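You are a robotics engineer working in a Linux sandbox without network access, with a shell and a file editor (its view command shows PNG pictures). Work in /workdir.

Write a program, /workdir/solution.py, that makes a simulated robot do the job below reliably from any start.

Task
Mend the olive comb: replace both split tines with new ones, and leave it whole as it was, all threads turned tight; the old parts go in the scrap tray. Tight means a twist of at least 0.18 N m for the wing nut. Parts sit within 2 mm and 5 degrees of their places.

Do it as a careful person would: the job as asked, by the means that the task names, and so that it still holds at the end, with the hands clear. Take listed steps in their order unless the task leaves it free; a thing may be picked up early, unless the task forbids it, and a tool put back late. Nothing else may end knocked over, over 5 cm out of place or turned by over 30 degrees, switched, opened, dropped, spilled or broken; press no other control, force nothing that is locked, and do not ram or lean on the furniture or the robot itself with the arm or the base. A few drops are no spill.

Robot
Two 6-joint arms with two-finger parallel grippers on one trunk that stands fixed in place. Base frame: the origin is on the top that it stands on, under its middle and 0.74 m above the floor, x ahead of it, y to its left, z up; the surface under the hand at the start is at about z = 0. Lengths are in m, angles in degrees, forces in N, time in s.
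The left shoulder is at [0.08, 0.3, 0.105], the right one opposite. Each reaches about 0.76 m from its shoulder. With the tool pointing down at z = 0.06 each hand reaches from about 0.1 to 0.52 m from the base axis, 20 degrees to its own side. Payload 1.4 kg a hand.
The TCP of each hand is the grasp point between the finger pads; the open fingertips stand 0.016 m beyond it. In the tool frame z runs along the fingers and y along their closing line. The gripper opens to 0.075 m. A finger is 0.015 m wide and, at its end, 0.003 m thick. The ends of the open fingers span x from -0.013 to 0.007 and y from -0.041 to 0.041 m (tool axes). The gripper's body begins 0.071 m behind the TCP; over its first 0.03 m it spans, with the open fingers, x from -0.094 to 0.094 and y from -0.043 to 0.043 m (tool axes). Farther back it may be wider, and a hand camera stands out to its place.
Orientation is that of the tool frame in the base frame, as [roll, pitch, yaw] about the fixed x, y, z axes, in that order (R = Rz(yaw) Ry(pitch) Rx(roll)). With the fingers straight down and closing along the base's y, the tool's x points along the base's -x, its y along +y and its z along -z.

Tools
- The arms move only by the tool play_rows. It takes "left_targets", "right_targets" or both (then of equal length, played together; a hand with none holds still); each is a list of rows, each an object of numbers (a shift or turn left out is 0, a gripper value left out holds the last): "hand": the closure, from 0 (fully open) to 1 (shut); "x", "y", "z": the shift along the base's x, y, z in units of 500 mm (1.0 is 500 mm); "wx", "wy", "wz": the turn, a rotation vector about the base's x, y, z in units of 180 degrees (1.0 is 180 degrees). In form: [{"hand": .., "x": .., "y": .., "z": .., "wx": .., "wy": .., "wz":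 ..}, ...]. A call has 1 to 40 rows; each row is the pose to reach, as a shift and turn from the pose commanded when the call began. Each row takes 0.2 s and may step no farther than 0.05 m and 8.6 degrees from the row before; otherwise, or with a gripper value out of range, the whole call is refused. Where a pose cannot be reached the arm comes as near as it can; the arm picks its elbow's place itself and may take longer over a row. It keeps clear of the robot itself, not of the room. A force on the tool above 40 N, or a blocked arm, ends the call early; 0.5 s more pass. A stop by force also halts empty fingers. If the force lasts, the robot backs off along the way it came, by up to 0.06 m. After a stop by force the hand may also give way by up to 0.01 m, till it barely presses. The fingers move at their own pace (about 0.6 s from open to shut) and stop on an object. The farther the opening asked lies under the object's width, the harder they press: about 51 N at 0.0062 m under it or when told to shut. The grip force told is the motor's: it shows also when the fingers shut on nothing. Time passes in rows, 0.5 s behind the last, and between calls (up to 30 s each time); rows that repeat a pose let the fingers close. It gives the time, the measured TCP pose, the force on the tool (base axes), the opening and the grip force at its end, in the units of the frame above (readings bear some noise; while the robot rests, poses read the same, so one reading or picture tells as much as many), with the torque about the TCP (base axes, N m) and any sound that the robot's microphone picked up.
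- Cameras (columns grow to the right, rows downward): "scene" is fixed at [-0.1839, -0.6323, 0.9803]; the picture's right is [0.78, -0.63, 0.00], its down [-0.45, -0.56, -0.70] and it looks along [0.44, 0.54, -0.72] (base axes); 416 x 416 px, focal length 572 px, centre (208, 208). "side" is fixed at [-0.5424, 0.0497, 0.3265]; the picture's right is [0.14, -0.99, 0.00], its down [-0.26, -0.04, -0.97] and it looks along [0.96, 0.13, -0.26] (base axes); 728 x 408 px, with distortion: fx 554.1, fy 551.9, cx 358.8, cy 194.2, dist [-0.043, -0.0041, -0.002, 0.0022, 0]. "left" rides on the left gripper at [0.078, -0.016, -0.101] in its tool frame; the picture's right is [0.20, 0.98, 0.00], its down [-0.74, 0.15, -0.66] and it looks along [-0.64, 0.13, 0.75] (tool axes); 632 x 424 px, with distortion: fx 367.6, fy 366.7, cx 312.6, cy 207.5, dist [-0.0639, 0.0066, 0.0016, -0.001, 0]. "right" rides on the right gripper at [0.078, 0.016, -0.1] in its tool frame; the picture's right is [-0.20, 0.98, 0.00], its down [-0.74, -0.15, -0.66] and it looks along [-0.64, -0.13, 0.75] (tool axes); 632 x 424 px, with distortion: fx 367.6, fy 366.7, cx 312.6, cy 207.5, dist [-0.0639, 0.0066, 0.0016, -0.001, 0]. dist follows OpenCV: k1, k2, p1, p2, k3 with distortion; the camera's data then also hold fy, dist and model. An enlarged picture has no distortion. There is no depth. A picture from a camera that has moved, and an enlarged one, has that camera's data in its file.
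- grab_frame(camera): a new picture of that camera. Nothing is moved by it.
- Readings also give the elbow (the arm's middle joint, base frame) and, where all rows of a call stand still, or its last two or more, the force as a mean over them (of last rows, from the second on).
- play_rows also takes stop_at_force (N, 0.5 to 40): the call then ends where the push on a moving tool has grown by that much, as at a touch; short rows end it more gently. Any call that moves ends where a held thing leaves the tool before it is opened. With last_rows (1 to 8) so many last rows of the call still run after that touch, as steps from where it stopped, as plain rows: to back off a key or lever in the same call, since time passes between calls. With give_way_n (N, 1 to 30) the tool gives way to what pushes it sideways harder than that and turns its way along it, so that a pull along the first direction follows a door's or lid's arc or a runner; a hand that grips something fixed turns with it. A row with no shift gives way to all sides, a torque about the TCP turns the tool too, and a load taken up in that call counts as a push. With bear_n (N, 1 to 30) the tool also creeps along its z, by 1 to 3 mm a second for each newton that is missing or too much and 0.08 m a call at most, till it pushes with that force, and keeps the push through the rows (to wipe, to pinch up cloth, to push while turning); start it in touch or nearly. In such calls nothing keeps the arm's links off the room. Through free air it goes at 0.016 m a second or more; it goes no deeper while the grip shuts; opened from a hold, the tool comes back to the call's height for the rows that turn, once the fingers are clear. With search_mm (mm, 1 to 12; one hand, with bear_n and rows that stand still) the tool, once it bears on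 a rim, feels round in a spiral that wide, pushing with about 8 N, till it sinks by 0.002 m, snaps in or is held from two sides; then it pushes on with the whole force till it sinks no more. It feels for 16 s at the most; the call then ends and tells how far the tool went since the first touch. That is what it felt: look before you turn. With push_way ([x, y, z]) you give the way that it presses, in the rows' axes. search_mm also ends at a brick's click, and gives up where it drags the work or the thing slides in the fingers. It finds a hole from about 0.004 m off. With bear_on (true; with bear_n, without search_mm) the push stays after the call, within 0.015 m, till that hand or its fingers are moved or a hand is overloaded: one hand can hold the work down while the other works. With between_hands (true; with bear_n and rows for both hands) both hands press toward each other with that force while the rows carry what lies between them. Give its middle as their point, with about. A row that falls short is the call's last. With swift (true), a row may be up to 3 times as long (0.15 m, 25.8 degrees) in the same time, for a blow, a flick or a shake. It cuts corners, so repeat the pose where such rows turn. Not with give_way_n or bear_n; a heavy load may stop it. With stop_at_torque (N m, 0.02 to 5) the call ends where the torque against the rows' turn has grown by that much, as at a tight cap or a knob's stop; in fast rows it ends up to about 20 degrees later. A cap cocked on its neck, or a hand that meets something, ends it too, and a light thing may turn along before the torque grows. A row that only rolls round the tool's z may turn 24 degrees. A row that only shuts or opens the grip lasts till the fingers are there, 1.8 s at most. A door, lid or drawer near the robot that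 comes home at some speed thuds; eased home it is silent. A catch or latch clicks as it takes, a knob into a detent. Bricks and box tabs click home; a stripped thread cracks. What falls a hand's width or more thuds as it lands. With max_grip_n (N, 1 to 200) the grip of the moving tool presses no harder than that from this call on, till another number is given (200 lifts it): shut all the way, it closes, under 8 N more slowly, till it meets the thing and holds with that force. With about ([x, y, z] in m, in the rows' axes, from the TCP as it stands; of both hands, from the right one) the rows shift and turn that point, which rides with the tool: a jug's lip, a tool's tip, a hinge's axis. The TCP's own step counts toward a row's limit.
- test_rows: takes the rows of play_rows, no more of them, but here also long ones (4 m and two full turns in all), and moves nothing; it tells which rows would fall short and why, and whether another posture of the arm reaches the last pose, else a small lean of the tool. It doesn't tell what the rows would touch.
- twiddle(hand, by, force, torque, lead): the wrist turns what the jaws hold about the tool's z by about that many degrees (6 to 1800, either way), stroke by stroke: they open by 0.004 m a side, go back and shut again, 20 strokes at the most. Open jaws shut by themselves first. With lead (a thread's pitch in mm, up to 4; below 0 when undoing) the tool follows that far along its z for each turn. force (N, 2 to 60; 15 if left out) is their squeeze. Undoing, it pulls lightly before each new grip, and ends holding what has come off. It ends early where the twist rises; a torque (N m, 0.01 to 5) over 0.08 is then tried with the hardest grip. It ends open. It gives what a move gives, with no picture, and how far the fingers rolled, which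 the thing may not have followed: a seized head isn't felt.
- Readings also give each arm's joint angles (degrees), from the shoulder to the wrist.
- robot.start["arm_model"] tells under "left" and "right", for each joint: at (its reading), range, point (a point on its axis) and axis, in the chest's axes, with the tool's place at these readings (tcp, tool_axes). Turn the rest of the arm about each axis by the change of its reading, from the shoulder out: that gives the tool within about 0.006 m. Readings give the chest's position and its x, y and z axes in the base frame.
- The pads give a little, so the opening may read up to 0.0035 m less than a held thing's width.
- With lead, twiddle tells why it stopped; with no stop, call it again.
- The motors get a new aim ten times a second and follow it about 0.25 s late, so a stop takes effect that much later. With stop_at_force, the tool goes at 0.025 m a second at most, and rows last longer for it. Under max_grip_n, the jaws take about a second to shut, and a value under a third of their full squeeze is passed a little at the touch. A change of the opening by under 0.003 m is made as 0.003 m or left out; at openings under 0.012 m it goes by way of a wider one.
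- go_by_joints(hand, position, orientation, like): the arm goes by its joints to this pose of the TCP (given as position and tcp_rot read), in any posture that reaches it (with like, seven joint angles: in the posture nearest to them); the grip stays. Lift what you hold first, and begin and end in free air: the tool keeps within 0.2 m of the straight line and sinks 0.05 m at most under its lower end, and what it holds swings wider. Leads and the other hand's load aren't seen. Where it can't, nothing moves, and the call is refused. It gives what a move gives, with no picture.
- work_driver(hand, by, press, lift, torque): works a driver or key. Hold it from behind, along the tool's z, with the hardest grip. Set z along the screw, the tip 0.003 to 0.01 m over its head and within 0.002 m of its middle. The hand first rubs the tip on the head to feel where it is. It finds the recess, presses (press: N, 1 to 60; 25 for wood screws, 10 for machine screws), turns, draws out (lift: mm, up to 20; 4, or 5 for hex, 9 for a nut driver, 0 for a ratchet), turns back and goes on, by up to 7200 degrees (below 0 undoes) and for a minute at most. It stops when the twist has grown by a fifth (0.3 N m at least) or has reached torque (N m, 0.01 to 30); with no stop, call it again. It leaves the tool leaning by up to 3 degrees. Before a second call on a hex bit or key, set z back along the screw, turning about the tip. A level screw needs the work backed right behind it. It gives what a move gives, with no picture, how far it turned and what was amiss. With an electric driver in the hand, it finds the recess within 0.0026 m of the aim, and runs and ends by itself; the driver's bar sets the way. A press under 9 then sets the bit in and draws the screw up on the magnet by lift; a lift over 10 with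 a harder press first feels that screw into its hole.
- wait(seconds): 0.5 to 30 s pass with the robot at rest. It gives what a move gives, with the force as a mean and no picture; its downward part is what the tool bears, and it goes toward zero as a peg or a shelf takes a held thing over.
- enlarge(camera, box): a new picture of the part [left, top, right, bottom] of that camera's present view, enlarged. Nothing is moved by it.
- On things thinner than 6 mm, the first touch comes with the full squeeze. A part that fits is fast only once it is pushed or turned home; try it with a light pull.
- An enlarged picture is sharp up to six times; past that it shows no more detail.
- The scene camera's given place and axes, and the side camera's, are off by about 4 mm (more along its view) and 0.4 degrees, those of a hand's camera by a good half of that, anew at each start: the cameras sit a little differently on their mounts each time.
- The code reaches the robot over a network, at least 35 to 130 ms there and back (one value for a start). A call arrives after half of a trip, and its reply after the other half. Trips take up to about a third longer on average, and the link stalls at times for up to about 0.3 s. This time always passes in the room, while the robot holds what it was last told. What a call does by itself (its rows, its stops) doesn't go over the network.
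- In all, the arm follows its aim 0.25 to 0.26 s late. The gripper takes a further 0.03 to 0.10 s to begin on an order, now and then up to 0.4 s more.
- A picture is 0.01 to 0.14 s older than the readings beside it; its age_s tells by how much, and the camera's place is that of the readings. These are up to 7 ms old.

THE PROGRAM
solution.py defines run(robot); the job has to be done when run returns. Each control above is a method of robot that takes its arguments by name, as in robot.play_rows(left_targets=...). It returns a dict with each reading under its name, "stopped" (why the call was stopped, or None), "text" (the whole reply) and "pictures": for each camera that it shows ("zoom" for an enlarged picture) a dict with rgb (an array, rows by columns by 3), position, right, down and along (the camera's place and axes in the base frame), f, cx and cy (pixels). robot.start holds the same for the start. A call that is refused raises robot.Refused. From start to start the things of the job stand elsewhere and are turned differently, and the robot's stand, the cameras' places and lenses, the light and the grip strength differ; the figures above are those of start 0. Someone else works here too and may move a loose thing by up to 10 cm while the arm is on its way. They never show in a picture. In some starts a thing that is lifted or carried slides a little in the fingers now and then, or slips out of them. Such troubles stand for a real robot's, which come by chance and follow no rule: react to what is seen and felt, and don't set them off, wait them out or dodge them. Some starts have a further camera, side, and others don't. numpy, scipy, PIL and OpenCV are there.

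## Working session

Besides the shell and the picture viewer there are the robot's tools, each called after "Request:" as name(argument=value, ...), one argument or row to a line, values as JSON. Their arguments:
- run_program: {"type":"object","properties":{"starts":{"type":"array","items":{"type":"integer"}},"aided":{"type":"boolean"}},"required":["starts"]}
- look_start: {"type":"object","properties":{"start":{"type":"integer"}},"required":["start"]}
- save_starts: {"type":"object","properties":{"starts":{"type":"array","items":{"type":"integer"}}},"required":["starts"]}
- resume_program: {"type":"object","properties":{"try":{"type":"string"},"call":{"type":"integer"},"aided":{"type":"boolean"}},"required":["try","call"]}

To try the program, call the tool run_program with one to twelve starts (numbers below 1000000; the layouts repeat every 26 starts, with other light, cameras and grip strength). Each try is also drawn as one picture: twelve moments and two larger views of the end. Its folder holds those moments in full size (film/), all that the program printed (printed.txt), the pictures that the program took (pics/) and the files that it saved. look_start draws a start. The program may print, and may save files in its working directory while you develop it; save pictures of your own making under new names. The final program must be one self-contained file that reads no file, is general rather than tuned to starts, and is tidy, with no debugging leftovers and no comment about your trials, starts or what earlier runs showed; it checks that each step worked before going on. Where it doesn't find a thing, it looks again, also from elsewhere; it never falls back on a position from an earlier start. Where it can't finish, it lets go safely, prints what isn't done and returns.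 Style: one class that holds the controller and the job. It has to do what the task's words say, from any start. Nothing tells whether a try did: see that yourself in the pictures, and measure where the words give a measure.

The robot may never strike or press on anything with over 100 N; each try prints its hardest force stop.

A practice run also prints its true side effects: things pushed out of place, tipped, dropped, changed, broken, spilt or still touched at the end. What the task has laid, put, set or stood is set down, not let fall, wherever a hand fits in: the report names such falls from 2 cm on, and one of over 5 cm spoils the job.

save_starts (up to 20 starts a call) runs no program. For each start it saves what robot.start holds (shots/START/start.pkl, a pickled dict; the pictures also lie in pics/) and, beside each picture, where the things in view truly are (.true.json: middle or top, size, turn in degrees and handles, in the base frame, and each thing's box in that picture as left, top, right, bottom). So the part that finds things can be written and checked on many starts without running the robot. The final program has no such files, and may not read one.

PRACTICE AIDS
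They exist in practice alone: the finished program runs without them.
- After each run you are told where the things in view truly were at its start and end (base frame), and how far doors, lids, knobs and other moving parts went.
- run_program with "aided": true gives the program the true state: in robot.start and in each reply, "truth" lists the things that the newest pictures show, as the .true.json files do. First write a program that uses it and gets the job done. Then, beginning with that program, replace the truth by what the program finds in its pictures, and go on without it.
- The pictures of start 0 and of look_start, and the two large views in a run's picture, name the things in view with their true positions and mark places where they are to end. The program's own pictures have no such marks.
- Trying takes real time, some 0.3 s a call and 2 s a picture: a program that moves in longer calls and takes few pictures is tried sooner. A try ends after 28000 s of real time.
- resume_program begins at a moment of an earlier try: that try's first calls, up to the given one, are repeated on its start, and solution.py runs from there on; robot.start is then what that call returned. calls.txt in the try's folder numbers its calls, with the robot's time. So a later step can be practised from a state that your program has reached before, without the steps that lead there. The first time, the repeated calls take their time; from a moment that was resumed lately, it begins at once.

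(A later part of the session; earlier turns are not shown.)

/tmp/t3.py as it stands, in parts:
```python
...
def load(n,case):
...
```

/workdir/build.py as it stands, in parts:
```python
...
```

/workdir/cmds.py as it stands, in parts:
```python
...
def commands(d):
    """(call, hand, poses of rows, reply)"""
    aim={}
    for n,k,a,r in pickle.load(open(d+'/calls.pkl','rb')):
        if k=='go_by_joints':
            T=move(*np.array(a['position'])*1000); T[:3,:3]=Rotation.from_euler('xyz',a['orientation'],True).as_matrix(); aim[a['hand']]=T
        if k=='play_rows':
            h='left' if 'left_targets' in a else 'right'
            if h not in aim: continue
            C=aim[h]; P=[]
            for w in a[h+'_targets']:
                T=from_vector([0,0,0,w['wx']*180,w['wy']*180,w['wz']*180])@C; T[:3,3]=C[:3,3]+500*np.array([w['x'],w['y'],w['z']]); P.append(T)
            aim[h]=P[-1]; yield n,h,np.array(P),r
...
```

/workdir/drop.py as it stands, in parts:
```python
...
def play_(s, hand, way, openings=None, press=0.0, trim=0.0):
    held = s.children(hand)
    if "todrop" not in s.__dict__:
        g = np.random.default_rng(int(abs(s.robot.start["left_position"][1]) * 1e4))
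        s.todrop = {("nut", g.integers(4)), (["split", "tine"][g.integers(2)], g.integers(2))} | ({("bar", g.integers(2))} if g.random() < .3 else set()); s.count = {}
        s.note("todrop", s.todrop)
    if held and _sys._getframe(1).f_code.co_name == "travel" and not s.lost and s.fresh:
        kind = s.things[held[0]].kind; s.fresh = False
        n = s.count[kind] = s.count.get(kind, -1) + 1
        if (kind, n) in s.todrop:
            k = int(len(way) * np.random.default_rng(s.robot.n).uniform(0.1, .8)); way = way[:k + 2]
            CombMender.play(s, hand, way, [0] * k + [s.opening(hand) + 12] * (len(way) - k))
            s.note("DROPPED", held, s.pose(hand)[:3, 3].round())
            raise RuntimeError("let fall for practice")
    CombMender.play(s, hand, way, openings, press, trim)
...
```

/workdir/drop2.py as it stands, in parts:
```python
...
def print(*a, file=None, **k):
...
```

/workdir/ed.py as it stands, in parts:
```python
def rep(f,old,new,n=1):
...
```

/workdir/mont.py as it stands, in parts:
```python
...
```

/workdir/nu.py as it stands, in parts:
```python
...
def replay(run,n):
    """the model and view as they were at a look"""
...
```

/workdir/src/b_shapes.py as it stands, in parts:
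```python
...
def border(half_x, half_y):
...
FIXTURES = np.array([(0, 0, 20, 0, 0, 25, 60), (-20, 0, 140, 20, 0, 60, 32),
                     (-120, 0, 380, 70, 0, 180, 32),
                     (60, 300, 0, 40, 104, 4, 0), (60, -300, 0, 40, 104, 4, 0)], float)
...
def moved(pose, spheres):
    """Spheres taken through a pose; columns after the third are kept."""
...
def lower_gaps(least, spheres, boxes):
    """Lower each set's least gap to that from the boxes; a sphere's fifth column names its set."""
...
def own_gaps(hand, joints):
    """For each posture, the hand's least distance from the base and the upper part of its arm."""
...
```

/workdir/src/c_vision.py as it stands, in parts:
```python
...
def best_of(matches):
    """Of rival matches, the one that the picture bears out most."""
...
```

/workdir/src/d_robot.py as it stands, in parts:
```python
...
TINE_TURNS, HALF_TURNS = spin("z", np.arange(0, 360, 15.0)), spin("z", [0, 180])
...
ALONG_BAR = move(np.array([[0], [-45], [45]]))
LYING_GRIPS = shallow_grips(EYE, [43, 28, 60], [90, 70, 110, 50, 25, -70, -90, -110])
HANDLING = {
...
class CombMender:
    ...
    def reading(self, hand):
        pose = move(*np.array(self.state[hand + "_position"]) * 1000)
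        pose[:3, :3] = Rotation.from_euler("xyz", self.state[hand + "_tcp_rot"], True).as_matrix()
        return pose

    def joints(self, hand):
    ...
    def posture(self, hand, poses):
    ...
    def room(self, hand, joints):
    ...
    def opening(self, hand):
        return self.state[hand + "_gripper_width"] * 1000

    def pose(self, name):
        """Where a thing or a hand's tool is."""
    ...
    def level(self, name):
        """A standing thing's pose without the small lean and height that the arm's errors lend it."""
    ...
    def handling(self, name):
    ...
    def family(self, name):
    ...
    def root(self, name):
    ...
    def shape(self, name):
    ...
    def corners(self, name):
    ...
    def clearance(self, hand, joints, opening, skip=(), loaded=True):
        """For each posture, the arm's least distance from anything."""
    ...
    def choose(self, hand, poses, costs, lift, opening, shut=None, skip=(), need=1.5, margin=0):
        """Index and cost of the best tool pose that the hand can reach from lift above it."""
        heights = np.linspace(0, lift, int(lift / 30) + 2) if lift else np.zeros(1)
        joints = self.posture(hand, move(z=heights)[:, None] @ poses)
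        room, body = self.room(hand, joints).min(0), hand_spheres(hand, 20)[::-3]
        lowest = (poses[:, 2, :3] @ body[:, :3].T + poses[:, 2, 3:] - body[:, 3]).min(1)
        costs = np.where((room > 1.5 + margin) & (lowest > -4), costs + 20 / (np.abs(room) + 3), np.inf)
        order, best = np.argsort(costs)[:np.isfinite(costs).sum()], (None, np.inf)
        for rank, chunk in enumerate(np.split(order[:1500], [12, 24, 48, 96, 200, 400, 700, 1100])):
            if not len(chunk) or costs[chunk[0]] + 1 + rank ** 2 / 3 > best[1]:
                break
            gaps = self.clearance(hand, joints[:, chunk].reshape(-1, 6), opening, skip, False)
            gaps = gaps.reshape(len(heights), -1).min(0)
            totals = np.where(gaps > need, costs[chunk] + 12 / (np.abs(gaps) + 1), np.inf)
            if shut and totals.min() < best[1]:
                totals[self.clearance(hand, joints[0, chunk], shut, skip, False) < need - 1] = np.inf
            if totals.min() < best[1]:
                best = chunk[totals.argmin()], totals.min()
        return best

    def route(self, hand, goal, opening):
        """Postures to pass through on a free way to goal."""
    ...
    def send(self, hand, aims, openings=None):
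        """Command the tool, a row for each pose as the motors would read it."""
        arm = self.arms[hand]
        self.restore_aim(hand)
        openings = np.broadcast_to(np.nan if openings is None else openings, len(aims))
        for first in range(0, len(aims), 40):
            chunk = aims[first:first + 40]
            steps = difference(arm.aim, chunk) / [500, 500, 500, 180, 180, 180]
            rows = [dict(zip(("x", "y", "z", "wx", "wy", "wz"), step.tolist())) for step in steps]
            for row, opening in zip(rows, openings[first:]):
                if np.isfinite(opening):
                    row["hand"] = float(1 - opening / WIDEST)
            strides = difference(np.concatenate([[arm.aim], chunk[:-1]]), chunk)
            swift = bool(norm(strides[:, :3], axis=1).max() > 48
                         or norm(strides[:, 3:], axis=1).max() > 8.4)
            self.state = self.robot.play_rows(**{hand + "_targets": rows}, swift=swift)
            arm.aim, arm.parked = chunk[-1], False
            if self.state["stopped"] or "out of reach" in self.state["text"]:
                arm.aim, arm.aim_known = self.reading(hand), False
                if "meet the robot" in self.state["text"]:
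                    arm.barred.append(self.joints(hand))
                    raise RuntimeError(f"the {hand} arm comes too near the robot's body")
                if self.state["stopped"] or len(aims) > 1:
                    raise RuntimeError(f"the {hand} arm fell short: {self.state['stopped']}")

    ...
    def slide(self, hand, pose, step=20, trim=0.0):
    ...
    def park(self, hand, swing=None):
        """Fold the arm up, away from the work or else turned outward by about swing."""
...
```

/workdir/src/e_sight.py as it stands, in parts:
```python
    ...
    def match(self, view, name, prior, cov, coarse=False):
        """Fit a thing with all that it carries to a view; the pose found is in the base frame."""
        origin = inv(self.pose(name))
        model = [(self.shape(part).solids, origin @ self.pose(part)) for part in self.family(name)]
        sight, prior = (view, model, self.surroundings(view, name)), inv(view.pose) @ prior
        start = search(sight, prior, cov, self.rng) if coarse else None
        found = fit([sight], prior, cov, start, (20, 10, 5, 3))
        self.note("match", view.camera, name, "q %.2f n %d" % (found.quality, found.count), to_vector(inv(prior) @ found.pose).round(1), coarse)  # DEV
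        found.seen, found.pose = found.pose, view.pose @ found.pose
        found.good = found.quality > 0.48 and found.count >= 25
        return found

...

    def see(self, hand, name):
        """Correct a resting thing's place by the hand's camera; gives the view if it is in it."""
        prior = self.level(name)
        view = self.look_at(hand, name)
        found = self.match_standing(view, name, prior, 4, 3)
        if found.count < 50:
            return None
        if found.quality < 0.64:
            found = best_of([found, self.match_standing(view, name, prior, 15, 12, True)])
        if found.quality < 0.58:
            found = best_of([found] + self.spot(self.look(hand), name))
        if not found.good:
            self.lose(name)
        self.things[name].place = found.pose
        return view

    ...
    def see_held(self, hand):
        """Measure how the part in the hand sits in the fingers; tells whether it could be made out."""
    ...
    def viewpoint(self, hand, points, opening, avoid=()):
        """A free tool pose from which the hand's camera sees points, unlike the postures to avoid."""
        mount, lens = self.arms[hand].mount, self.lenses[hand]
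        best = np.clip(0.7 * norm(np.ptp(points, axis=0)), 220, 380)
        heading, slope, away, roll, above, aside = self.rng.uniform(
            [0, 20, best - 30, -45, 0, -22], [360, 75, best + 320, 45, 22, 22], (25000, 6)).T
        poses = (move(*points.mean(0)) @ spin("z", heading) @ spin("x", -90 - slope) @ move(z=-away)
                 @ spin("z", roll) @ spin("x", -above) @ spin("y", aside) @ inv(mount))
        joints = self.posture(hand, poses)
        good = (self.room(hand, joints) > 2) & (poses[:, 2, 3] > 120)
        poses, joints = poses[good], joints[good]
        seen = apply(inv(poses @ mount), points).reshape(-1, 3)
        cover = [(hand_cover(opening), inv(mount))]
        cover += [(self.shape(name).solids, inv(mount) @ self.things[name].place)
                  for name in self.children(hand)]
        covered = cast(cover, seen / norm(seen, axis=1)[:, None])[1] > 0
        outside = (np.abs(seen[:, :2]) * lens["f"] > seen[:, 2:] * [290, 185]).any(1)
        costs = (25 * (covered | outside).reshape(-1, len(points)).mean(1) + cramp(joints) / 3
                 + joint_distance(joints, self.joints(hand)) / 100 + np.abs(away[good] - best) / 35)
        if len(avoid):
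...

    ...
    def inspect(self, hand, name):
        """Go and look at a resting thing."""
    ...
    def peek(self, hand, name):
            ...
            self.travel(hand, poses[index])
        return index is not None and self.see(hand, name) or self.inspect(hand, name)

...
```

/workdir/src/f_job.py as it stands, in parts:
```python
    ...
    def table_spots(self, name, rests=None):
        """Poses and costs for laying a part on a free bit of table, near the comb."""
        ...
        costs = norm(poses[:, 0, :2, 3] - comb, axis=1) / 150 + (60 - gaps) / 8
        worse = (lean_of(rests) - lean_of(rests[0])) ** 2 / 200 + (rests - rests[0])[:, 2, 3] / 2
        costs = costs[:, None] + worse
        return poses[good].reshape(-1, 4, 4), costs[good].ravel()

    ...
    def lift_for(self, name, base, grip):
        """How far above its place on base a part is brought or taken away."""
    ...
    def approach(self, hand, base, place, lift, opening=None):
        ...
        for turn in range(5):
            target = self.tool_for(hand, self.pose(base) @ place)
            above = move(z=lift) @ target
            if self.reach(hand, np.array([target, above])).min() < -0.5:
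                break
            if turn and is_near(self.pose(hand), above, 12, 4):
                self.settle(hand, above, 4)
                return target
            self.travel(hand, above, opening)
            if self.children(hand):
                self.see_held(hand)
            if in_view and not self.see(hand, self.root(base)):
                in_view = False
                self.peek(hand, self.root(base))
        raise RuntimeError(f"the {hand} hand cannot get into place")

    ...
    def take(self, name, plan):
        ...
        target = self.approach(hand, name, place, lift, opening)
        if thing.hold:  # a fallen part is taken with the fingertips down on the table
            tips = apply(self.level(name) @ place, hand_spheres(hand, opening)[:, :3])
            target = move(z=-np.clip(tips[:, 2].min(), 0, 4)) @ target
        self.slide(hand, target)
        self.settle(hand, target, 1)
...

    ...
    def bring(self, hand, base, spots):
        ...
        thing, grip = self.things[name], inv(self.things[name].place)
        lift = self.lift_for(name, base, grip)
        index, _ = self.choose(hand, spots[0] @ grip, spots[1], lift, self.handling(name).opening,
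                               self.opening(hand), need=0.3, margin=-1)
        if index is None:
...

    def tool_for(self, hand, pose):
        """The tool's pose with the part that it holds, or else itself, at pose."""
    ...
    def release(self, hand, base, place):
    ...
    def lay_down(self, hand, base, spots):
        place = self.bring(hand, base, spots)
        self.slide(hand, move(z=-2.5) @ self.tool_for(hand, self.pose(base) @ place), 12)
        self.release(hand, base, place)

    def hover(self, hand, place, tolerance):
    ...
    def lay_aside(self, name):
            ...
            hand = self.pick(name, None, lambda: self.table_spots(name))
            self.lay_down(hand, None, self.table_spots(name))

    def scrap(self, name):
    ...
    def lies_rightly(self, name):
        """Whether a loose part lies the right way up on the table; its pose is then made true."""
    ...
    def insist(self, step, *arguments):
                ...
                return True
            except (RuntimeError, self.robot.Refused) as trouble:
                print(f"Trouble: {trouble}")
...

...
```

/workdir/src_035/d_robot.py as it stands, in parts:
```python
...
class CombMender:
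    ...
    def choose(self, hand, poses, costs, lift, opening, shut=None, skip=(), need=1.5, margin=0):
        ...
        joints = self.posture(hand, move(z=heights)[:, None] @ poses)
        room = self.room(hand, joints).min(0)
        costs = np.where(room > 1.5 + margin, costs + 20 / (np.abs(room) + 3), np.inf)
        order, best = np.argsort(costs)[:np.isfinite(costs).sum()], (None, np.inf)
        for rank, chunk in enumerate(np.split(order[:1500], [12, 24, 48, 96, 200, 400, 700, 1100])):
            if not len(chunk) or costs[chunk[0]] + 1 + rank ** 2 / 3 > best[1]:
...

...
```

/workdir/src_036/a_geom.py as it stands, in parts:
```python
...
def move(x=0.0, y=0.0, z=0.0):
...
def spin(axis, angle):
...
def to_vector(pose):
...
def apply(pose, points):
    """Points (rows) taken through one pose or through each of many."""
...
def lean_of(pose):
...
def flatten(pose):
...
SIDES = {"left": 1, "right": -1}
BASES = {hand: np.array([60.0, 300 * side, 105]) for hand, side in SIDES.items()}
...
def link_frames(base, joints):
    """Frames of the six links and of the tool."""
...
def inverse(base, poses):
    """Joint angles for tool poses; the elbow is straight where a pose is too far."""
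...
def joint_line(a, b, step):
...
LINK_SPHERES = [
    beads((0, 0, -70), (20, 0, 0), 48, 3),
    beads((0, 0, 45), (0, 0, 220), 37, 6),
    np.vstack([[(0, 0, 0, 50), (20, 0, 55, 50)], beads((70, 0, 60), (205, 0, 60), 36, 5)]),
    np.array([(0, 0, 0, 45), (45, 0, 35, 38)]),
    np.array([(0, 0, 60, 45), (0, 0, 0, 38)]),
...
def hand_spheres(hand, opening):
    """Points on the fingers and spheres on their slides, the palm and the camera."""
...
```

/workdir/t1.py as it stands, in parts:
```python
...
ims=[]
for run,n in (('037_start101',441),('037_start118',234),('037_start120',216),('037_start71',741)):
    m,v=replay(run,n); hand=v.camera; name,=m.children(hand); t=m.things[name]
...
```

```bash
cd /workdir && grep -h "match \(left\|right\) tray" runs/03[4-7]*/log.txt | grep -v True | awk '{printf "%s/%s ", $7,$9}'; echo; ls runs/036_start112/k/*.jpg >/dev/null; grep -h "match \(left\|right\) tray" runs/036_start112/log.txt runs/035_start110/log.txt runs/036_start104/log.txt| cut -c1-120
```

```text
0.50/128 0.70/123 0.71/126 0.62/130 0.72/130 0.61/162 0.71/138 0.61/138 0.71/112 0.62/114 0.49/120 0.69/139 0.61/132 0.69/117 0.64/163 0.49/119 0.71/136 0.61/119 0.71/135 0.66/133 0.29/139 0.70/137 0.68/140 0.71/118 0.63/141 0.72/132 0.63/140 0.38/124 0.69/127 0.61/138 0.71/140 0.63/165 0.73/133 0.70/156 0.71/180 0.73/190 0.51/252 0.67/114 0.73/104 0.70/119 0.60/156 0.70/121 0.59/146 0.60/128 0.40/135 0.72/121 0.73/105 0.34/155 0.62/162 0.66/125 0.73/119 0.69/120 0.72/125 0.63/161 0.30/138 0.26/140 0.41/141 0.40/182 0.20/195 0.59/158 0.67/144 0.66/170 0.58/151 0.72/117 
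230 370 match left tray q 0.60 n 128 [ 3.8 -0.8 -3.   0.2 -0.2 -1. ] False
230 370 match left tray q 0.43 n 133 [10.  -0.7  0.3 -0.3 -0.2 -3.8] True
250 393 match left tray q 0.40 n 135 [ 3.1  2.7  1.4  0.1  0.1 -1.8] False
250 393 match left tray q 0.54 n 130 [-0.7  2.2 -0.9  0.  -0.2  1. ] True
212 349 match right tray q 0.71 n 180 [  2.9 -12.5  -1.   -0.7   0.7  -0.7] False
215 350 match right tray q 0.73 n 190 [ 0.7 -4.  -1.4 -0.1  0.3  0.3] False
231 375 match right tray q 0.51 n 252 [ 0.8 -1.9 -0.9 -0.1  0.1  0.5] False
231 375 match right tray q 0.48 n 252 [ 0.6 -3.4 -1.   0.1 -0.1  1.5] True
230 348 match left tray q 0.70 n 119 [ 5.3  2.1 -0.9  0.  -0.   0.8] False
249 372 match left tray q 0.60 n 156 [-2.3  0.4  1.3 -0.2 -0.4 -0.4] False
249 372 match left tray q 0.38 n 148 [-0.5 14.8  0.1  0.   0.  -0.1] True
```

```bash
cd /workdir && cat > t2.py <<'E'
from nu import *
import __main__; __main__.Record=Record
m,v=replay('037_start118',538); m.leaflet_doubt=8
calls=pickle.load(open('runs/037_start118/calls.pkl','rb'))
bar=m.pose('bar'); print(to_vector(bar))
for n,k,a,r in calls:
    if 539<=n<=552 and 'left_position' in r:
        m.state=r; m.things['bar'].parent=m.things['bar'].place=None
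        print(n,k,len(a.get('left_targets',[])),len(a.get('right_targets',[])),m.pose('left')[:3,3],m.joints('left').round(),m.clearance('left',m.joints('left')[None],75), m.pose('right')[:3,3])
        if n==543: st=r
m.state=st
print({k:to_vector(m.pose(k))[[0,1,5]].round() for k in ('comb','block','tray','leaflet')}, m.arms['right'].parked)
area = np.c_[border(90, 90)[::3] + bar[:2,3], np.full(10, 20)]
for i in range(4):
    p=m.viewpoint('left',area,75,[]); j=m.posture('left',p); print(p[:3,3],j.round(),m.clearance('left',j[None],75))
    try: print(len(m.route('left',j,75)))
    except RuntimeError as e: print(e, m.clearance('left',joint_line(m.joints('left'),j,25),75).round())
E
python3 t2.py
```

```text
[157.51 123.67  83.06  -0.11   0.26  79.5 ]
539 play_rows 1 0 [149.7   80.8   95.25] [-74.   0. 110.  69.  -0.  27.] [30.] [ 260.16 -225.6   176.26]
540 play_rows 9 0 [147.86  82.21  17.76] [-74.   5. 124.  51.  -0.  27.] [6.79] [ 260.16 -225.6   176.26]
541 play_rows 1 0 [147.09  81.91  18.47] [-74.   5. 124.  51.  -0.  27.] [7.51] [ 260.16 -225.6   176.26]
542 play_rows 1 0 [148.48  81.61  18.74] [-74.   4. 124.  51.   0.  27.] [7.56] [ 260.16 -225.6   176.26]
543 play_rows 6 0 [149.82  83.26 101.87] [-74.  -0. 110.  70.   0.  28.] [30.] [ 260.16 -225.6   176.26]
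544 play_rows 1 0 [149.42  82.45 102.95] [-74.  -0. 109.  71.  -0.  27.] [30.] [ 260.16 -225.6   176.26]
545 play_rows 4 0 [150.27  83.6  135.44] [-74.  -1. 102.  78.  -0.  28.] [30.] [ 260.16 -225.6   176.26]
546 play_rows 1 0 [150.38  82.69 137.22] [-74.  -1. 102.  78.  -0.  28.] [30.] [ 260.16 -225.6   176.26]
547 play_rows 2 0 [151.18  83.71 146.51] [-73.  -1. 100.  80.  -0.  28.] [30.] [ 260.16 -225.6   176.26]
548 play_rows 0 13 [151.18  83.71 146.51] [-73.  -1. 100.  80.  -0.  28.] [30.] [  98.97 -513.9   174.24]
549 play_rows 1 0 [151.37  83.71 146.51] [-73.  -1. 100.  80.  -0.  28.] [30.] [  98.97 -513.9   174.24]
550 play_rows 2 0 [151.    84.25 155.61] [-73.  -1.  98.  82.   0.  28.] [30.] [  98.97 -513.9   174.24]
551 play_rows 9 0 [228.31 159.09 132.59] [-11.   8. 109.  87. -30. -35.] [27.16] [  98.97 -513.9   174.24]
{'comb': array([375., 138.,   1.]), 'block': array([ 258.,  -24., -180.]), 'tray': array([ 754., -133.,   31.]), 'leaflet': array([571., 293.,  -4.])} True
[127.85 129.78 125.4 ] [-122.   -2.  136.   80.   49.   38.] [22.66]
no free way for the left arm [ 30.  25.  22.  22.   2. -17. -35. -50. -54. -46. -35. -24. -11.   2.  17.  23.]
[ 71.1  100.52 135.69] [-139.    8.  135.   84.   58.   35.] [24.75]
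no free way for the left arm [ 30.  22.  16.  16.  -2. -23. -43. -63. -71. -62. -52. -40. -24.  -7.  -3.   0.   6.  12.  20.  25.]
[ 49.48  94.95 121.33] [-143.   -0.  136.   78.   51.   62.] [23.42]
no free way for the left arm [ 30.  20.  14.  15.  -3. -24. -45. -63. -65. -57. -46. -31. -17.  -2.  13.  21.  21.  24.  27.  23.]
[ 83.77 101.01 154.05] [-132.   -3.  127.   86.   48.   50.] [23.02]
no free way for the left arm [ 30.  21.  16.  18.   1. -19. -37. -51. -53. -48. -40. -29. -17.  -3.  11.  23.  23.]
```

```bash
cd /workdir && cat src/a_geom.py
```

```text
"""Mend the olive comb: nuts off, keeper bar off, swap the split tines, bar on, nuts tight.

Lengths are in millimetres and angles in degrees; poses are 4 x 4 matrices, and most helpers
take whole arrays of them. Things are found by matching solid models to the pictures, and every
motion is planned against those models.
"""
from functools import lru_cache, partial
from types import SimpleNamespace as Record

import cv2
import numpy as np
from numpy.linalg import inv, norm
from scipy.optimize import least_squares
from scipy.sparse.csgraph import dijkstra
from scipy.spatial import Delaunay
from scipy.spatial.distance import cdist
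from scipy.spatial.transform import Rotation

# ---------------------------------------------------------------------------------- geometry

RAD = np.pi / 180
EYE = np.eye(4)


def move(x=0.0, y=0.0, z=0.0):
    shift = np.stack(np.broadcast_arrays(x, y, z), -1)
    pose = np.tile(EYE, shift.shape[:-1] + (1, 1))
    pose[..., :3, 3] = shift
    return pose


def spin(axis, angle):
    i, j = {"x": (1, 2), "y": (2, 0), "z": (0, 1)}[axis]
    pose = np.tile(EYE, np.shape(angle) + (1, 1))
    pose[..., i, i] = pose[..., j, j] = np.cos(np.radians(angle))
    pose[..., j, i] = np.sin(np.radians(angle))
    pose[..., i, j] = -pose[..., j, i]
    return pose


def planar(x, y, yaw):
    return move(x, y) @ spin("z", yaw)


def from_vector(vector):
    """The pose with this shift and rotation vector."""
    vector = np.asarray(vector, float)
    pose = move(*vector[..., :3].T)
    pose[..., :3, :3] = Rotation.from_rotvec(vector[..., 3:] * RAD).as_matrix()
    return pose


def to_vector(pose):
    turn = Rotation.from_matrix(pose[..., :3, :3]).as_rotvec() / RAD
    return np.concatenate([pose[..., :3, 3], turn], -1)


def difference(start, end):
    """Shift and rotation vector, in base axes, from one pose to another."""
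    vector = to_vector(end @ inv(start))
    vector[..., :3] = end[..., :3, 3] - start[..., :3, 3]
    return vector


def eased(steps):
    """Shares of a way that is so many steps long, with half a step at either end."""
    count = max(int(np.ceil(steps)), 1)
    return np.minimum((np.arange(count + 1) + 0.5) / count, 1)


def line(start, end, step=20.0, turn=7.0):
    """Poses along the straight way to end, at most so far apart."""
    way = difference(start, end)
    parts = from_vector(eased(max(norm(way[:3]) / step, norm(way[3:]) / turn))[:, None] * way)
    parts[:, :3, :3] = parts[:, :3, :3] @ start[:3, :3]
    parts[:, :3, 3] += start[:3, 3]
    return parts


def is_near(start, end, shift, turn):
    way = difference(start, end)
    return norm(way[:3]) < shift and norm(way[3:]) < turn


def apply(pose, points):
    """Points (rows) taken through one pose or through each of many."""
    points = np.asarray(points, float)
    shift = pose[..., :3, 3] if points.ndim == 1 else pose[..., None, :3, 3]
    return points @ np.swapaxes(pose[..., :3, :3], -1, -2) + shift


def wrap(angle, period=360):
    return (angle + period / 2) % period - period / 2


def yaw_of(pose):
    return np.arctan2(pose[..., 1, 0], pose[..., 0, 0]) / RAD


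def lean_of(pose):
    return np.arccos(np.clip(pose[..., 2, 2], -1, 1)) / RAD


def flatten(pose):
    return planar(pose[0, 3], pose[1, 3], yaw_of(pose))


def grid(*axes):
    """Every combination of the values given, as one flat array for each."""
    return [values.ravel().astype(float) for values in np.meshgrid(*axes, indexing="ij")]


def shortest_path(lengths, linked):
    """Nodes on a way from node 0 to node 1, testing only the links that it would use."""
    for _ in range(70):
        totals, before = dijkstra(lengths, indices=0, return_predecessors=True)
        if not np.isfinite(totals[1]):
            break
        path = [1]
        while path[0]:
            path.insert(0, before[path[0]])
        blocked = [(i, j) for i, j in zip(path, path[1:]) if not linked(i, j)]
        if not blocked:
            short = [0]
            while short[-1] != 1:
                short.append(next(j for j in path[::-1] if linked(short[-1], j)))
            return short
        for i, j in blocked:
            lengths[i, j] = lengths[j, i] = np.inf
    return None


def spread(shift, turn, frame=EYE):
    """Covariance of a small motion with these deviations along and about a frame's axes."""
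    axes = frame[:3, :3]
    lever = np.cross(np.eye(3), frame[:3, 3]) @ axes * RAD
    carry = np.block([[axes, lever], [np.zeros((3, 3)), axes]])
    deviation = np.r_[np.broadcast_to(shift, 3), np.broadcast_to(turn, 3)]
    return carry @ np.diag(deviation ** 2.0) @ carry.T


# -------------------------------------------------------------------------------------- arms

SIDES = {"left": 1, "right": -1}
BASES = {hand: np.array([60.0, 300 * side, 105]) for hand, side in SIDES.items()}
LOWEST = np.array([-146, -87, 8, -87.6, -84, -117])
HIGHEST = np.array([146, 117, 173, 87.6, 84, 117])
HOME = np.array([0, 10, 90, 80, 0, 0])
UPPER_ARM, FOREARM, FOREARM_BEND = 264, np.hypot(245, 60), np.arctan2(60, 245)
WRIST_TO_TOOL = move(166.3, 0, -44) @ spin("y", 90)
DOWNWARD = spin("x", 180)
WIDEST = 75
LAG = np.array([0.2, 0.45, 0.4, 0.27, 0.3, 0.3])  # a joint stops so far short of its command
STIFFNESS = np.array([1.4, 1.4, 1.4, 0.175, 0.175, 0.12])  # N m for a degree
NIP = move(1, 0, 10)  # the point between the fingertips at which parts are held


def link_frames(base, joints):
    """Frames of the six links and of the tool."""
    q = np.moveaxis(np.asarray(joints, float), -1, 0)
    steps = [move(20) @ spin("y", q[1]), move(z=UPPER_ARM) @ spin("y", q[2] - 90),
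             move(245, 0, 60) @ spin("y", q[3]), move(74) @ spin("z", q[4]), spin("x", q[5]),
             WRIST_TO_TOOL]
    frames = [move(*base) @ spin("z", q[0])]
    for step in steps:
        frames.append(frames[-1] @ step)
    return frames


def forward(base, joints):
    return link_frames(base, joints)[-1]


def inverse(base, poses):
    """Joint angles for tool poses; the elbow is straight where a pose is too far."""
    wrist = poses @ inv(WRIST_TO_TOOL)
    x, y, z = np.moveaxis(wrist[..., :3, 3] - base, -1, 0)
    swing = np.arctan2(y, x) / RAD
    axes = spin("z", -swing) @ wrist
    pitch = np.arctan2(-axes[..., 2, 0], axes[..., 0, 0])
    out, up = np.hypot(x, y) - 20 - 74 * np.cos(pitch), z + 74 * np.sin(pitch)
    cosine = (out ** 2 + up ** 2 - UPPER_ARM ** 2 - FOREARM ** 2) / (2 * UPPER_ARM * FOREARM)
    bend = np.arccos(np.clip(cosine, -1, 1))
    shoulder = np.arctan2(out, up) - np.arctan2(FOREARM * np.sin(bend),
                                                UPPER_ARM + FOREARM * np.cos(bend))
    elbow = bend + FOREARM_BEND
    return np.stack([swing, shoulder / RAD, elbow / RAD,
                     wrap((pitch - shoulder - elbow) / RAD + 90),
                     np.arcsin(np.clip(axes[..., 1, 0], -1, 1)) / RAD,
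                     np.arctan2(-axes[..., 1, 2], axes[..., 1, 1]) / RAD], -1)


def true_base(hand, offsets):
    """The base of an arm whose joints are off, but whose tool is read truly in the home posture."""
    read, turned = forward(BASES[hand], [HOME, HOME + offsets])[:, :3, 3]
    return BASES[hand] + read - turned


def strain(joints):
    """How far the joints' commands must lead for the tool to press down with one newton."""
    nudged = forward(np.zeros(3), joints[..., None, :] + 0.01 * np.eye(7, 6)) @ NIP
    return (nudged[..., 6:, 2, 3] - nudged[..., :6, 2, 3]) / (10 * RAD) / STIFFNESS


def grip_pose(height, tilt):
    """The tool holding an upright part at this height, with the camera's side lowered by tilt."""
    return move(z=height) @ spin("y", tilt) @ DOWNWARD @ inv(NIP)


def joint_room(joints):
    """Degrees left to the nearest joint limit or to a stretched elbow."""
    room = np.minimum(joints - LOWEST, HIGHEST - joints).min(-1)
    return np.minimum(room, joints[..., 2] - 28)


def cramp(joints):
    """Degrees by which the arm is folded up beyond the postures in which it is read well."""
    beyond = [-12 - joints[..., 1], joints[..., 2] - 130, np.abs(joints[..., 4]) - 40]
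    return np.clip(beyond, 0, None).sum(0)


def joint_distance(a, b):
    """Rough length of the hand's way between two postures."""
    return norm((a - b) * [6, 6, 5, 3.5, 3, 1.5], axis=-1)


def joint_line(a, b, step):
    steps = max(joint_distance(a, b), 3 * np.abs(b - a)[3:].sum(), 3 * abs((b - a)[1:4].sum()))
    return a + eased(steps / step)[:, None] * (b - a)


def beads(start, end, radius, count):
    return np.c_[np.linspace(start, end, count), np.full(count, radius)]


# Spheres (x, y, z, radius) that cover each link, in its own frame.
LINK_SPHERES = [
    beads((0, 0, -70), (20, 0, 0), 48, 3),
    beads((0, 0, 45), (0, 0, 220), 37, 6),
    np.vstack([[(0, 0, 0, 50), (20, 0, 55, 50)], beads((70, 0, 60), (205, 0, 60), 36, 5)]),
    np.array([(0, 0, 0, 45), (45, 0, 35, 38)]),
    np.array([(0, 0, 60, 45), (0, 0, 0, 38)]),
    beads((26, 0, 0), (60, 0, 0), 37, 2),
]
# Sections of a finger in the tool frame: z, back x, front x, inner and outer distance from the pad.
FINGER_SECTIONS = np.array([
    (-45.7, -53.2, 6.9, 2.8, 21.6), (-13.3, -30.3, 7.0, 0.9, 8.0), (-3.3, -21.1, 6.6, 0.25, 6.2),
    (13.7, -5.6, 6.6, 0.0, 3.2), (15.3, -3.4, 6.7, 0.0, 2.6)])


@lru_cache
def hand_spheres(hand, opening):
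    """Points on the fingers and spheres on their slides, the palm and the camera."""
    finger = []
    for z in np.linspace(-45.7, 15.3, 15):
        back, front, inner, outer = (np.interp(z, FINGER_SECTIONS[:, 0], FINGER_SECTIONS[:, k])
                                     for k in range(1, 5))
        finger += [(x, outer, z, 0) for x in np.linspace(back, front, int(front - back) // 8 + 2)]
        finger += [(x, y, z, 0) for x in (back, front) for y in (inner, (inner + outer) / 2)]
    finger += [(x, y, -58 if x < -62 else -53, 6) for x in range(-88, 3, 10) for y in (8, 20)]
    finger = np.array(finger) + [0, opening / 2, 0, 0]
    palm = np.stack(grid(np.linspace(-82, -4, 6), np.linspace(-33, 33, 5), [-79], [12]), -1)
    side = -SIDES[hand]
    camera = np.vstack([beads((0, 8 * side, -122), (66, 16 * side, -122), 9, 6),
                        [(87, 18 * side, -111, 26)]])
    return np.vstack([finger, finger * [1, -1, 1, 1], palm, camera])
```

```bash
cd /workdir && cp -r src src_037 && cat > e1.py <<'E'
from ed import *
rep('src/a_geom.py','''    return np.vstack([finger, finger * [1, -1, 1, 1], palm, camera])
''','''    return np.vstack([finger, finger * [1, -1, 1, 1], palm, camera])


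def lowest_point(hand, poses):
    """The height of a hand's lowest point, with its tool at each of some poses."""
    body = hand_spheres(hand, 20)[::-3]
    return (poses[..., 2, :3] @ body[:, :3].T + poses[..., 2, 3:] - body[:, 3]).min(-1)
''')
rep('src/d_robot.py','''        room, body = self.room(hand, joints).min(0), hand_spheres(hand, 20)[::-3]
        lowest = (poses[:, 2, :3] @ body[:, :3].T + poses[:, 2, 3:] - body[:, 3]).min(1)
        costs = np.where((room > 1.5 + margin) & (lowest > -4), costs + 20 / (np.abs(room) + 3), np.inf)
''','''        room = self.room(hand, joints).min(0)
        reached = (room > 1.5 + margin) & (lowest_point(hand, poses) > -4)
        costs = np.where(reached, costs + 20 / (np.abs(room) + 3), np.inf)
''')
rep('src/d_robot.py','[43, 28, 60]','[43, 34, 60]')
rep('src/f_job.py','''        if thing.hold:  # a fallen part is taken with the fingertips down on the table
            tips = apply(self.level(name) @ place, hand_spheres(hand, opening)[:, :3])
            target = move(z=-np.clip(tips[:, 2].min(), 0, 4)) @ target
''','''        fallen = thing.hold or thing.parent is None and thing.kind in ("tine", "split")
        if fallen:  # it is taken with the fingertips down on the table
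            target = move(z=-np.clip(lowest_point(hand, self.level(name) @ place), 0, 4)) @ target
''')
rep('src/f_job.py','''        if thing.hold:
            self.see_held(hand)
''','''        if fallen:
            self.see_held(hand)
''')
rep('src/f_job.py','''        lift = self.lift_for(name, base, grip)
        index, _ = self.choose(hand, spots[0] @ grip, spots[1], lift, self.handling(name).opening,
''','''        lift, poses = self.lift_for(name, base, grip), spots[0] @ grip
        # A part that sits deep in the fingers is let go when their tips are on the table.
        poses = move(z=np.clip(-2 - lowest_point(hand, poses), 0, 10)) @ poses
        index, _ = self.choose(hand, poses, spots[1], lift, self.handling(name).opening,
''')
rep('src/f_job.py','''        self.slide(hand, move(z=-2.5) @ self.tool_for(hand, self.pose(base) @ place), 12)
        self.release(hand, base, place)
''','''        target = self.tool_for(hand, self.pose(base) @ place)
        self.slide(hand, move(z=-min(2.5, lowest_point(hand, target) + 4)) @ target, 12)
        self.release(hand, base, place)

    def set_down(self, hand, name):
        """Lay the part held on the table, as nearly the right way up as the hand can."""
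        poses = self.pose(hand) @ spin("y", np.arange(-75, 76, 15)) @ self.things[name].place
        heights = apply(poses @ inv(self.pose(name)), self.corners(name))[..., 2].min(1)
        rests = [*self.handling(name).rest @ HALF_TURNS]
        rests += [inv(flatten(pose)) @ pose for pose in move(z=-heights) @ poses]
        self.lay_down(hand, None, self.table_spots(name, np.array(rests)))
        if not self.lies_rightly(name):
            self.lost[name] = self.pose(name)
''')
rep('src/f_job.py','''                    self.lay_down(hand, None, self.table_spots(name))
        for name in list(self.lost):''','''                    self.set_down(hand, name)
        for name in list(self.lost):''')
rep('src/f_job.py','''                self.lay_down(hand, None, self.table_spots(name))
            self.park(hand)''','''                self.set_down(hand, name)
            self.park(hand)''')
rep('src/f_job.py','''        worse = (lean_of(rests) - lean_of(rests[0])) ** 2 / 200 + (rests - rests[0])[:, 2, 3] / 2
''','''        worse = (lean_of(rests) - lean_of(rests[0])) ** 2 / 200 + abs(rests - rests[0])[:, 2, 3] / 2
''')
rep('src/f_job.py','except (RuntimeError, self.robot.Refused)','except (RuntimeError, ValueError, self.robot.Refused)')
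rep('src/f_job.py','not self.see(hand, self.root(base)):','not self.see(hand, self.root(base), clearly=base == "tray"):')
rep('src/e_sight.py','''    def see(self, hand, name):
        """Correct a resting thing's place by the hand's camera; gives the view if it is in it."""''','''    def see(self, hand, name, clearly=False):
        """Correct a resting thing's place by the hand's camera; gives the view if it shows there."""''')
rep('src/e_sight.py','''        if found.quality < 0.58:
            found = best_of([found] + self.spot''','''        if found.quality < 0.58:
            if clearly:
                return None
            found = best_of([found] + self.spot''')
rep('src/e_sight.py','''        return index is not None and self.see(hand, name) or self.inspect(hand, name)''','''        return index is not None and self.see(hand, name, clearly=True) or self.inspect(hand, name)''')
rep('src/e_sight.py','''        origin = inv(self.pose(name))
        model = [(self.shape(part).solids, origin @ self.pose(part)) for part in self.family(name)]
''','''        origin, parts = inv(self.pose(name)), [name] if name == "tray" else self.family(name)
        model = [(self.shape(part).solids, origin @ self.pose(part)) for part in parts]
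''')
rep('src/e_sight.py','''        good = (self.room(hand, joints) > 2) & (poses[:, 2, 3] > 120)
''','''        before_pole = SIDES[hand] * joints[:, 0] > -90
        good = (self.room(hand, joints) > 2) & (poses[:, 2, 3] > 120) & before_pole
''')
E
python3 e1.py; W=260 bash tl.sh 037_start71 555 572 spot; cat mockall.sh; grep -c "too near" runs/037*/log.txt
```

```text
557 917 track second nut q 0.74 88.0 [ 163. -102. 12. 87. -31. -29.]
563 926 track second nut q 0.68 412.0 [ 162. -102. 10. 91. -19. -43.]
563 926 fallen second nut False z 9 lean 90
563 926 pick second nut right cost 14.1 rank 32
569 943 TEXT stopped in row 1 (right hand): the force on the tool passed its limit at 45 N (the readings are from after the stop) (hand on the robot's body); the commanded pose is now the measured one time_s: 943.0 | left_position: [0.2486, 0.405, 0.174] | lef
569 943 TROUBLE the right arm fell short: stopped in row 1 (right hand): the force on the tool passed its limit at 45 N (the readings are from after the stop) (hand on the robot's body); the commanded pose is now the measured one 'recover', 'retrieve', 'pick',
cd /workdir; for s in ${@:-$(seq 0 25)}; do echo $s; done | xargs -P2 -I{} sh -c 'OMP_NUM_THREADS=1 timeout 250 python3 mock.py {} > /tmp/mock_{}.txt 2>&1 || echo "{} timeout/crash" >> /tmp/mock_{}.txt'
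for s in ${@:-$(seq 0 25)}; do grep -v "^The comb" /tmp/mock_$s.txt | uniq | tail -4| cut -c1-200; done
runs/037_start101/log.txt:1
runs/037_start111/log.txt:2
runs/037_start113/log.txt:0
runs/037_start114/log.txt:0
runs/037_start116/log.txt:0
runs/037_start118/log.txt:0
runs/037_start120/log.txt:0
runs/037_start71/log.txt:3Traceback (most recent call last):
  File "/workdir/e1.py", line 2, in <module>
    rep('src/a_geom.py','''    return np.vstack([finger, finger * [1, -1, 1, 1], palm, camera])
    ~~~^^^^^^^^^^^^^^^^^^^^^^^^^^^^^^^^^^^^^^^^^^^^^^^^^^^^^^^^^^^^^^^^^^^^^^^^^^^^^^^^^^^^^^^^
    ''','''    return np.vstack([finger, finger * [1, -1, 1, 1], palm, camera])
    ^^^^^^^^^^^^^^^^^^^^^^^^^^^^^^^^^^^^^^^^^^^^^^^^^^^^^^^^^^^^^^^^^^^^^^^^^^^
    ...<5 lines>...
        return (poses[..., 2, :3] @ body[:, :3].T + poses[..., 2, 3:] - body[:, 3]).min(-1)
        ^^^^^^^^^^^^^^^^^^^^^^^^^^^^^^^^^^^^^^^^^^^^^^^^^^^^^^^^^^^^^^^^^^^^^^^^^^^^^^^^^^^
    ''')
    ^^^^
  File "/workdir/ed.py", line 2, in rep
    p='/workdir/src/'+f+'.py'; s=open(p).read()
                                 ~~~~^^^
FileNotFoundError: [Errno 2] No such file or directory: '/workdir/src/src/a_geom.py.py'
```

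```bash
cd /workdir && cat ed.py && sed -i "s#rep('src/\([a-z_]*\).py'#rep('\1'#" e1.py && python3 e1.py; cat > t3.py <<'E'
from nu import *
import __main__; __main__.Record=Record
import re
for d in sorted(glob.glob('runs/03[4-7]*')):
    try: calls=pickle.load(open(d+'/calls.pkl','rb'))
    except Exception: continue
    for n,k,a,r in calls:
        t=r.get('text','')
        if 'meet the robot' in t or "on the robot's body" in t:
            hand='left' if 'left_targets' in a else 'right'
            P=move(*np.array(r[hand+'_position'])*1000); P[:3,:3]=Rotation.from_euler('xyz',r[hand+'_tcp_rot'],True).as_matrix()
            j=inverse(BASES[hand],P); fr=link_frames(BASES[hand],j)
            body=moved(fr[-1],hand_spheres(hand,round(r[hand+'_gripper_width']*1000)))
            links=np.vstack([moved(f,g) for f,g in zip(fr,LINK_SPHERES)][1:])
            out=[]
            for S in (body,links):
                g=[]
                for F in FIXTURES[:3]:
                    l=np.array([99.]); lower_gaps(l,np.c_[S,np.zeros(len(S))],F[None]); g.append(round(l[0]))
                out.append(g)
            print(d[5:],n,hand,P[:3,3].round(),j.round(),out,own_gaps(hand,j[None]).round(),re.sub(r'\s+',' ',t)[:130])
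E
python3 t3.py
```

```text
def rep(f,old,new,n=1):
    p='/workdir/src/'+f+'.py'; s=open(p).read()
    assert s.count(old)>=1,('missing',f,old[:60])
    assert n!=1 or s.count(old)==1,('many',f,old[:60])
    open(p,'w').write(s.replace(old,new))
def fn(f,name,new):
    """replace a def (up to the next def / section / end at the same indent)"""
    import re
    p='/workdir/src/'+f+'.py'; s=open(p).read()
    m=re.search(r'^( *)def '+name+r'\(',s,re.M); assert m,('missing',f,name)
    ind=m.group(1); e=re.compile(r'\n+(?=^ {0,%d}[^ \n)])'%len(ind),re.M).search(s,m.end())
    end=e.start() if e else len(s.rstrip('\n'))
    a=m.start()
    if not new.strip(): s=s[:a].rstrip('\n')+s[end:]
    else: s=s[:a]+new.strip('\n')+s[end:]
    open(p,'w').write(s)
034_start71 61 right [ 108. -120.  134.] [136. -11. 148.  72. -63. -45.] [[99, 99, 99], [99, 99, 99]] [30.] time_s: 62.2 left_position: [0.2217, 0.4377, 0.1748] left_tcp_rot: [179.9, 15.1, -140.0] left_ft_force: [0.2, 1.0, 0.4] left_ft_to
034_start96 52 left [218. 461.  68.] [ 47. -21. 135.  43.  -6.  15.] [[99, 99, 99], [99, 99, 99]] [20.] time_s: 92.7 left_position: [0.2185, 0.4614, 0.0676] left_tcp_rot: [179.0, 23.1, -150.1] left_ft_force: [-1.2, 3.0, 19.8] left_ft_
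035_start101 56 right [139. 119.  70.] [ 80.  27.  83.  54. -13.  46.] [[37, 14, 60], [99, 99, 99]] [30.] time_s: 56.0 left_position: [0.2233, 0.4368, 0.1742] left_tcp_rot: [179.7, 14.8, -140.7] left_ft_force: [1.7, 0.1, 1.7] left_ft_to
035_start101 70 right [137. 118.  68.] [ 80.  27.  83.  55. -13.  44.] [[35, 11, 58], [99, 99, 99]] [30.] time_s: 70.4 left_position: [0.2233, 0.4368, 0.1742] left_tcp_rot: [179.7, 14.8, -140.7] left_ft_force: [1.5, 0.6, 1.1] left_ft_to
035_start103 134 left [266. 247.  55.] [-15. -15. 132.  49.  -4.  15.] [[99, 99, 99], [99, 99, 99]] [21.] time_s: 207.0 left_position: [0.2658, 0.2472, 0.0554] left_tcp_rot: [-180.0, 14.0, 149.7] left_ft_force: [1.8, -0.2, 21.2] left_ft
035_start103 146 left [264. 247.  55.] [-15. -14. 132.  49.  -3.  15.] [[99, 99, 99], [99, 99, 99]] [21.] time_s: 220.9 left_position: [0.2644, 0.2471, 0.0547] left_tcp_rot: [179.5, 13.3, 148.9] left_ft_force: [2.3, 0.4, 21.2] left_ft_t
035_start71 623 right [117. 142.  70.] [ 85.  37.  67.  68.   7. -63.] [[99, 99, 99], [99, 99, 99]] [30.] time_s: 904.9 left_position: [0.23, 0.4344, 0.1743] left_tcp_rot: [-178.4, 12.9, -134.0] left_ft_force: [2.0, -0.1, 0.7] left_ft_t
035_start71 625 right [118. 142.  70.] [ 85.  38.  65.  67.   6. -48.] [[99, 99, 99], [99, 99, 99]] [30.] time_s: 906.6 left_position: [0.2299, 0.4344, 0.1743] left_tcp_rot: [-178.4, 12.9, -134.0] left_ft_force: [1.1, -0.9, 0.8] left_ft
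035_start71 627 right [117. 143.  70.] [ 84.  38.  65.  67.   5. -40.] [[99, 99, 99], [99, 99, 99]] [30.] time_s: 908.3 left_position: [0.23, 0.4344, 0.1743] left_tcp_rot: [-178.4, 12.9, -134.0] left_ft_force: [1.1, 0.8, 0.0] left_ft_to
035_start71 630 right [118. 143.  70.] [ 84.  39.  64.  66.   4. -28.] [[99, 99, 99], [99, 99, 99]] [30.] time_s: 910.9 left_position: [0.23, 0.4344, 0.1743] left_tcp_rot: [-178.4, 12.9, -134.0] left_ft_force: [0.9, 0.2, 0.8] left_ft_to
035_start71 632 right [118. 144.  70.] [ 83.  40.  63.  66.   3. -18.] [[99, 99, 99], [99, 99, 99]] [30.] time_s: 912.6 left_position: [0.2299, 0.4344, 0.1743] left_tcp_rot: [-178.4, 12.9, -134.0] left_ft_force: [1.8, 0.0, 1.3] left_ft_
035_start71 634 right [118. 144.  70.] [ 83.  40.  62.  66.   2. -10.] [[75, 99, 99], [99, 99, 99]] [30.] time_s: 914.5 left_position: [0.23, 0.4344, 0.1743] left_tcp_rot: [-178.4, 12.9, -134.0] left_ft_force: [2.2, -0.4, 1.4] left_ft_t
035_start71 636 right [118. 145.  70.] [82. 40. 62. 66.  1. -2.] [[99, 99, 99], [99, 94, 99]] [30.] time_s: 916.2 left_position: [0.2299, 0.4344, 0.1743] left_tcp_rot: [-178.4, 12.9, -134.0] left_ft_force: [0.7, 0.1, 1.1] left_ft_
036_start111 109 left [245. 196.  56.] [-30. -14. 132.  50.  -2.  12.] [[99, 99, 99], [99, 99, 99]] [22.] time_s: 201.1 left_position: [0.2446, 0.1955, 0.0564] left_tcp_rot: [179.6, 13.0, 137.7] left_ft_force: [2.3, -1.3, 20.0] left_ft_
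036_start111 121 left [245. 196.  57.] [-30. -14. 132.  50.  -2.  12.] [[99, 99, 99], [99, 99, 99]] [22.] time_s: 214.4 left_position: [0.2448, 0.1959, 0.0566] left_tcp_rot: [179.6, 12.9, 137.2] left_ft_force: [3.2, -0.6, 19.7] left_ft_
036_start111 129 left [245. 194.  57.] [-31. -14. 132.  50.  -2.  12.] [[99, 99, 99], [99, 99, 99]] [23.] time_s: 223.7 left_position: [0.2446, 0.1942, 0.0573] left_tcp_rot: [179.4, 13.2, 137.1] left_ft_force: [1.8, 2.4, 21.5] left_ft_t
036_start111 138 left [244. 195.  57.] [-30. -14. 131.  50.  -2.  12.] [[99, 99, 99], [99, 99, 99]] [23.] time_s: 234.3 left_position: [0.2439, 0.1953, 0.057] left_tcp_rot: [179.4, 12.6, 137.7] left_ft_force: [1.4, 1.4, 23.0] left_ft_to
036_start111 146 left [245. 195.  57.] [-30. -14. 132.  49.  -2.  12.] [[99, 99, 99], [99, 99, 99]] [22.] time_s: 243.4 left_position: [0.2453, 0.1948, 0.057] left_tcp_rot: [179.4, 13.4, 137.7] left_ft_force: [1.2, -1.1, 20.1] left_ft_t
036_start111 154 left [245. 195.  57.] [-30. -14. 132.  49.  -3.  13.] [[99, 99, 99], [99, 99, 99]] [22.] time_s: 252.3 left_position: [0.2448, 0.195, 0.0567] left_tcp_rot: [179.8, 13.5, 136.2] left_ft_force: [1.9, -1.6, 20.4] left_ft_t
036_start111 164 left [244. 195.  56.] [-30. -14. 132.  50.  -2.  12.] [[99, 99, 99], [99, 99, 99]] [21.] time_s: 262.7 left_position: [0.2437, 0.1952, 0.0558] left_tcp_rot: [179.7, 12.9, 137.9] left_ft_force: [2.2, 0.1, 20.8] left_ft_t
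036_start111 174 left [244. 195.  57.] [-30. -14. 132.  50.  -4.  18.] [[99, 99, 99], [99, 99, 99]] [24.] time_s: 272.9 left_position: [0.2439, 0.1951, 0.0566] left_tcp_rot: [179.7, 13.4, 131.7] left_ft_force: [1.9, 0.3, 22.8] left_ft_t
036_start111 184 left [245. 194.  57.] [-31. -14. 132.  49.  -2.  11.] [[99, 99, 99], [99, 99, 99]] [23.] time_s: 283.3 left_position: [0.2449, 0.1935, 0.0569] left_tcp_rot: [179.1, 13.1, 137.6] left_ft_force: [2.0, 0.8, 19.0] left_ft_t
037_start101 52 right [138. 117.  66.] [ 80.  27.  83.  55. -13.  46.] [[34, 13, 60], [99, 99, 99]] [30.] time_s: 51.5 left_position: [0.2238, 0.438, 0.1745] left_tcp_rot: [179.7, 15.0, -140.7] left_ft_force: [2.4, -0.1, 1.1] left_ft_to
037_start111 367 left [229. 215.  25.] [-35. -14. 140.  45.   9.   1.] [[99, 99, 99], [99, 99, 99]] [-4.] time_s: 628.6 left_position: [0.2289, 0.2148, 0.0251] left_tcp_rot: [171.1, 9.6, 144.4] left_ft_force: [1.0, -0.8, 0.4] left_ft_to
037_start111 821 left [208. 337.  66.] [-38. -29. 151.  67.  30.  79.] [[99, 99, 99], [99, 99, 99]] [8.] time_s: 1313.4 left_position: [0.2084, 0.3366, 0.0659] left_tcp_rot: [-176.4, -30.8, 59.6] left_ft_force: [1.2, -1.6, 1.5] left_ft
037_start71 526 right [133. -99.  47.] [ 77. -40. 155.  28. -15.  25.] [[68, 99, 99], [99, 99, 99]] [27.] time_s: 868.0 left_position: [0.2485, 0.4048, 0.174] left_tcp_rot: [-178.0, 13.7, -143.6] left_ft_force: [2.3, 0.7, 1.3] left_ft_t
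037_start71 548 right [ 135. -102.   54.] [ 71. -48. 157.  27.  -8.  25.] [[84, 99, 99], [99, 99, 99]] [25.] time_s: 906.8 left_position: [0.2485, 0.4048, 0.174] left_tcp_rot: [-178.0, 13.7, -143.6] left_ft_force: [1.6, 1.5, 1.2] left_ft_t
037_start71 569 right [ 124. -100.   51.] [ 83. -41. 154.  31. -22.  29.] [[63, 99, 99], [99, 99, 99]] [30.] time_s: 943.0 left_position: [0.2486, 0.405, 0.174] left_tcp_rot: [-178.0, 13.7, -143.6] left_ft_force: [-0.5, 0.3, -0.1] left_ft_
037_start71 589 right [137. -99.  38.] [ 73. -36. 154.  27. -11.  22.] [[69, 99, 99], [99, 99, 99]] [26.] time_s: 985.7 left_position: [0.2486, 0.405, 0.174] left_tcp_rot: [-178.0, 13.7, -143.6] left_ft_force: [-0.2, 0.0, 0.3] left_ft_t
```

```bash
cd /workdir && time bash mockall.sh 2>&1 | cut -c1-110 | tail -30; python3 build.py troubles=25
```

```text
TypeError: M.see() got an unexpected keyword argument 'clearly'
18 timeout/crash
  File "<string>", line 1732, in take
  File "<string>", line 1712, in approach
TypeError: M.see() got an unexpected keyword argument 'clearly'
19 timeout/crash
  File "<string>", line 1732, in take
  File "<string>", line 1712, in approach
TypeError: M.see() got an unexpected keyword argument 'clearly'
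20 timeout/crash
  File "<string>", line 2136, in slide_comb
  File "<string>", line 1712, in approach
TypeError: M.see() got an unexpected keyword argument 'clearly'
21 timeout/crash
  File "<string>", line 2136, in slide_comb
  File "<string>", line 1712, in approach
TypeError: M.see() got an unexpected keyword argument 'clearly'
22 timeout/crash
  File "<string>", line 2136, in slide_comb
  File "<string>", line 1712, in approach
TypeError: M.see() got an unexpected keyword argument 'clearly'
23 timeout/crash
  File "<string>", line 1732, in take
  File "<string>", line 1712, in approach
TypeError: M.see() got an unexpected keyword argument 'clearly'
24 timeout/crash
  File "<string>", line 2136, in slide_comb
  File "<string>", line 1712, in approach
TypeError: M.see() got an unexpected keyword argument 'clearly'
25 timeout/crash
2446 lines
real	2m42.023s
user	5m14.062s
sys	0m2.266s
```

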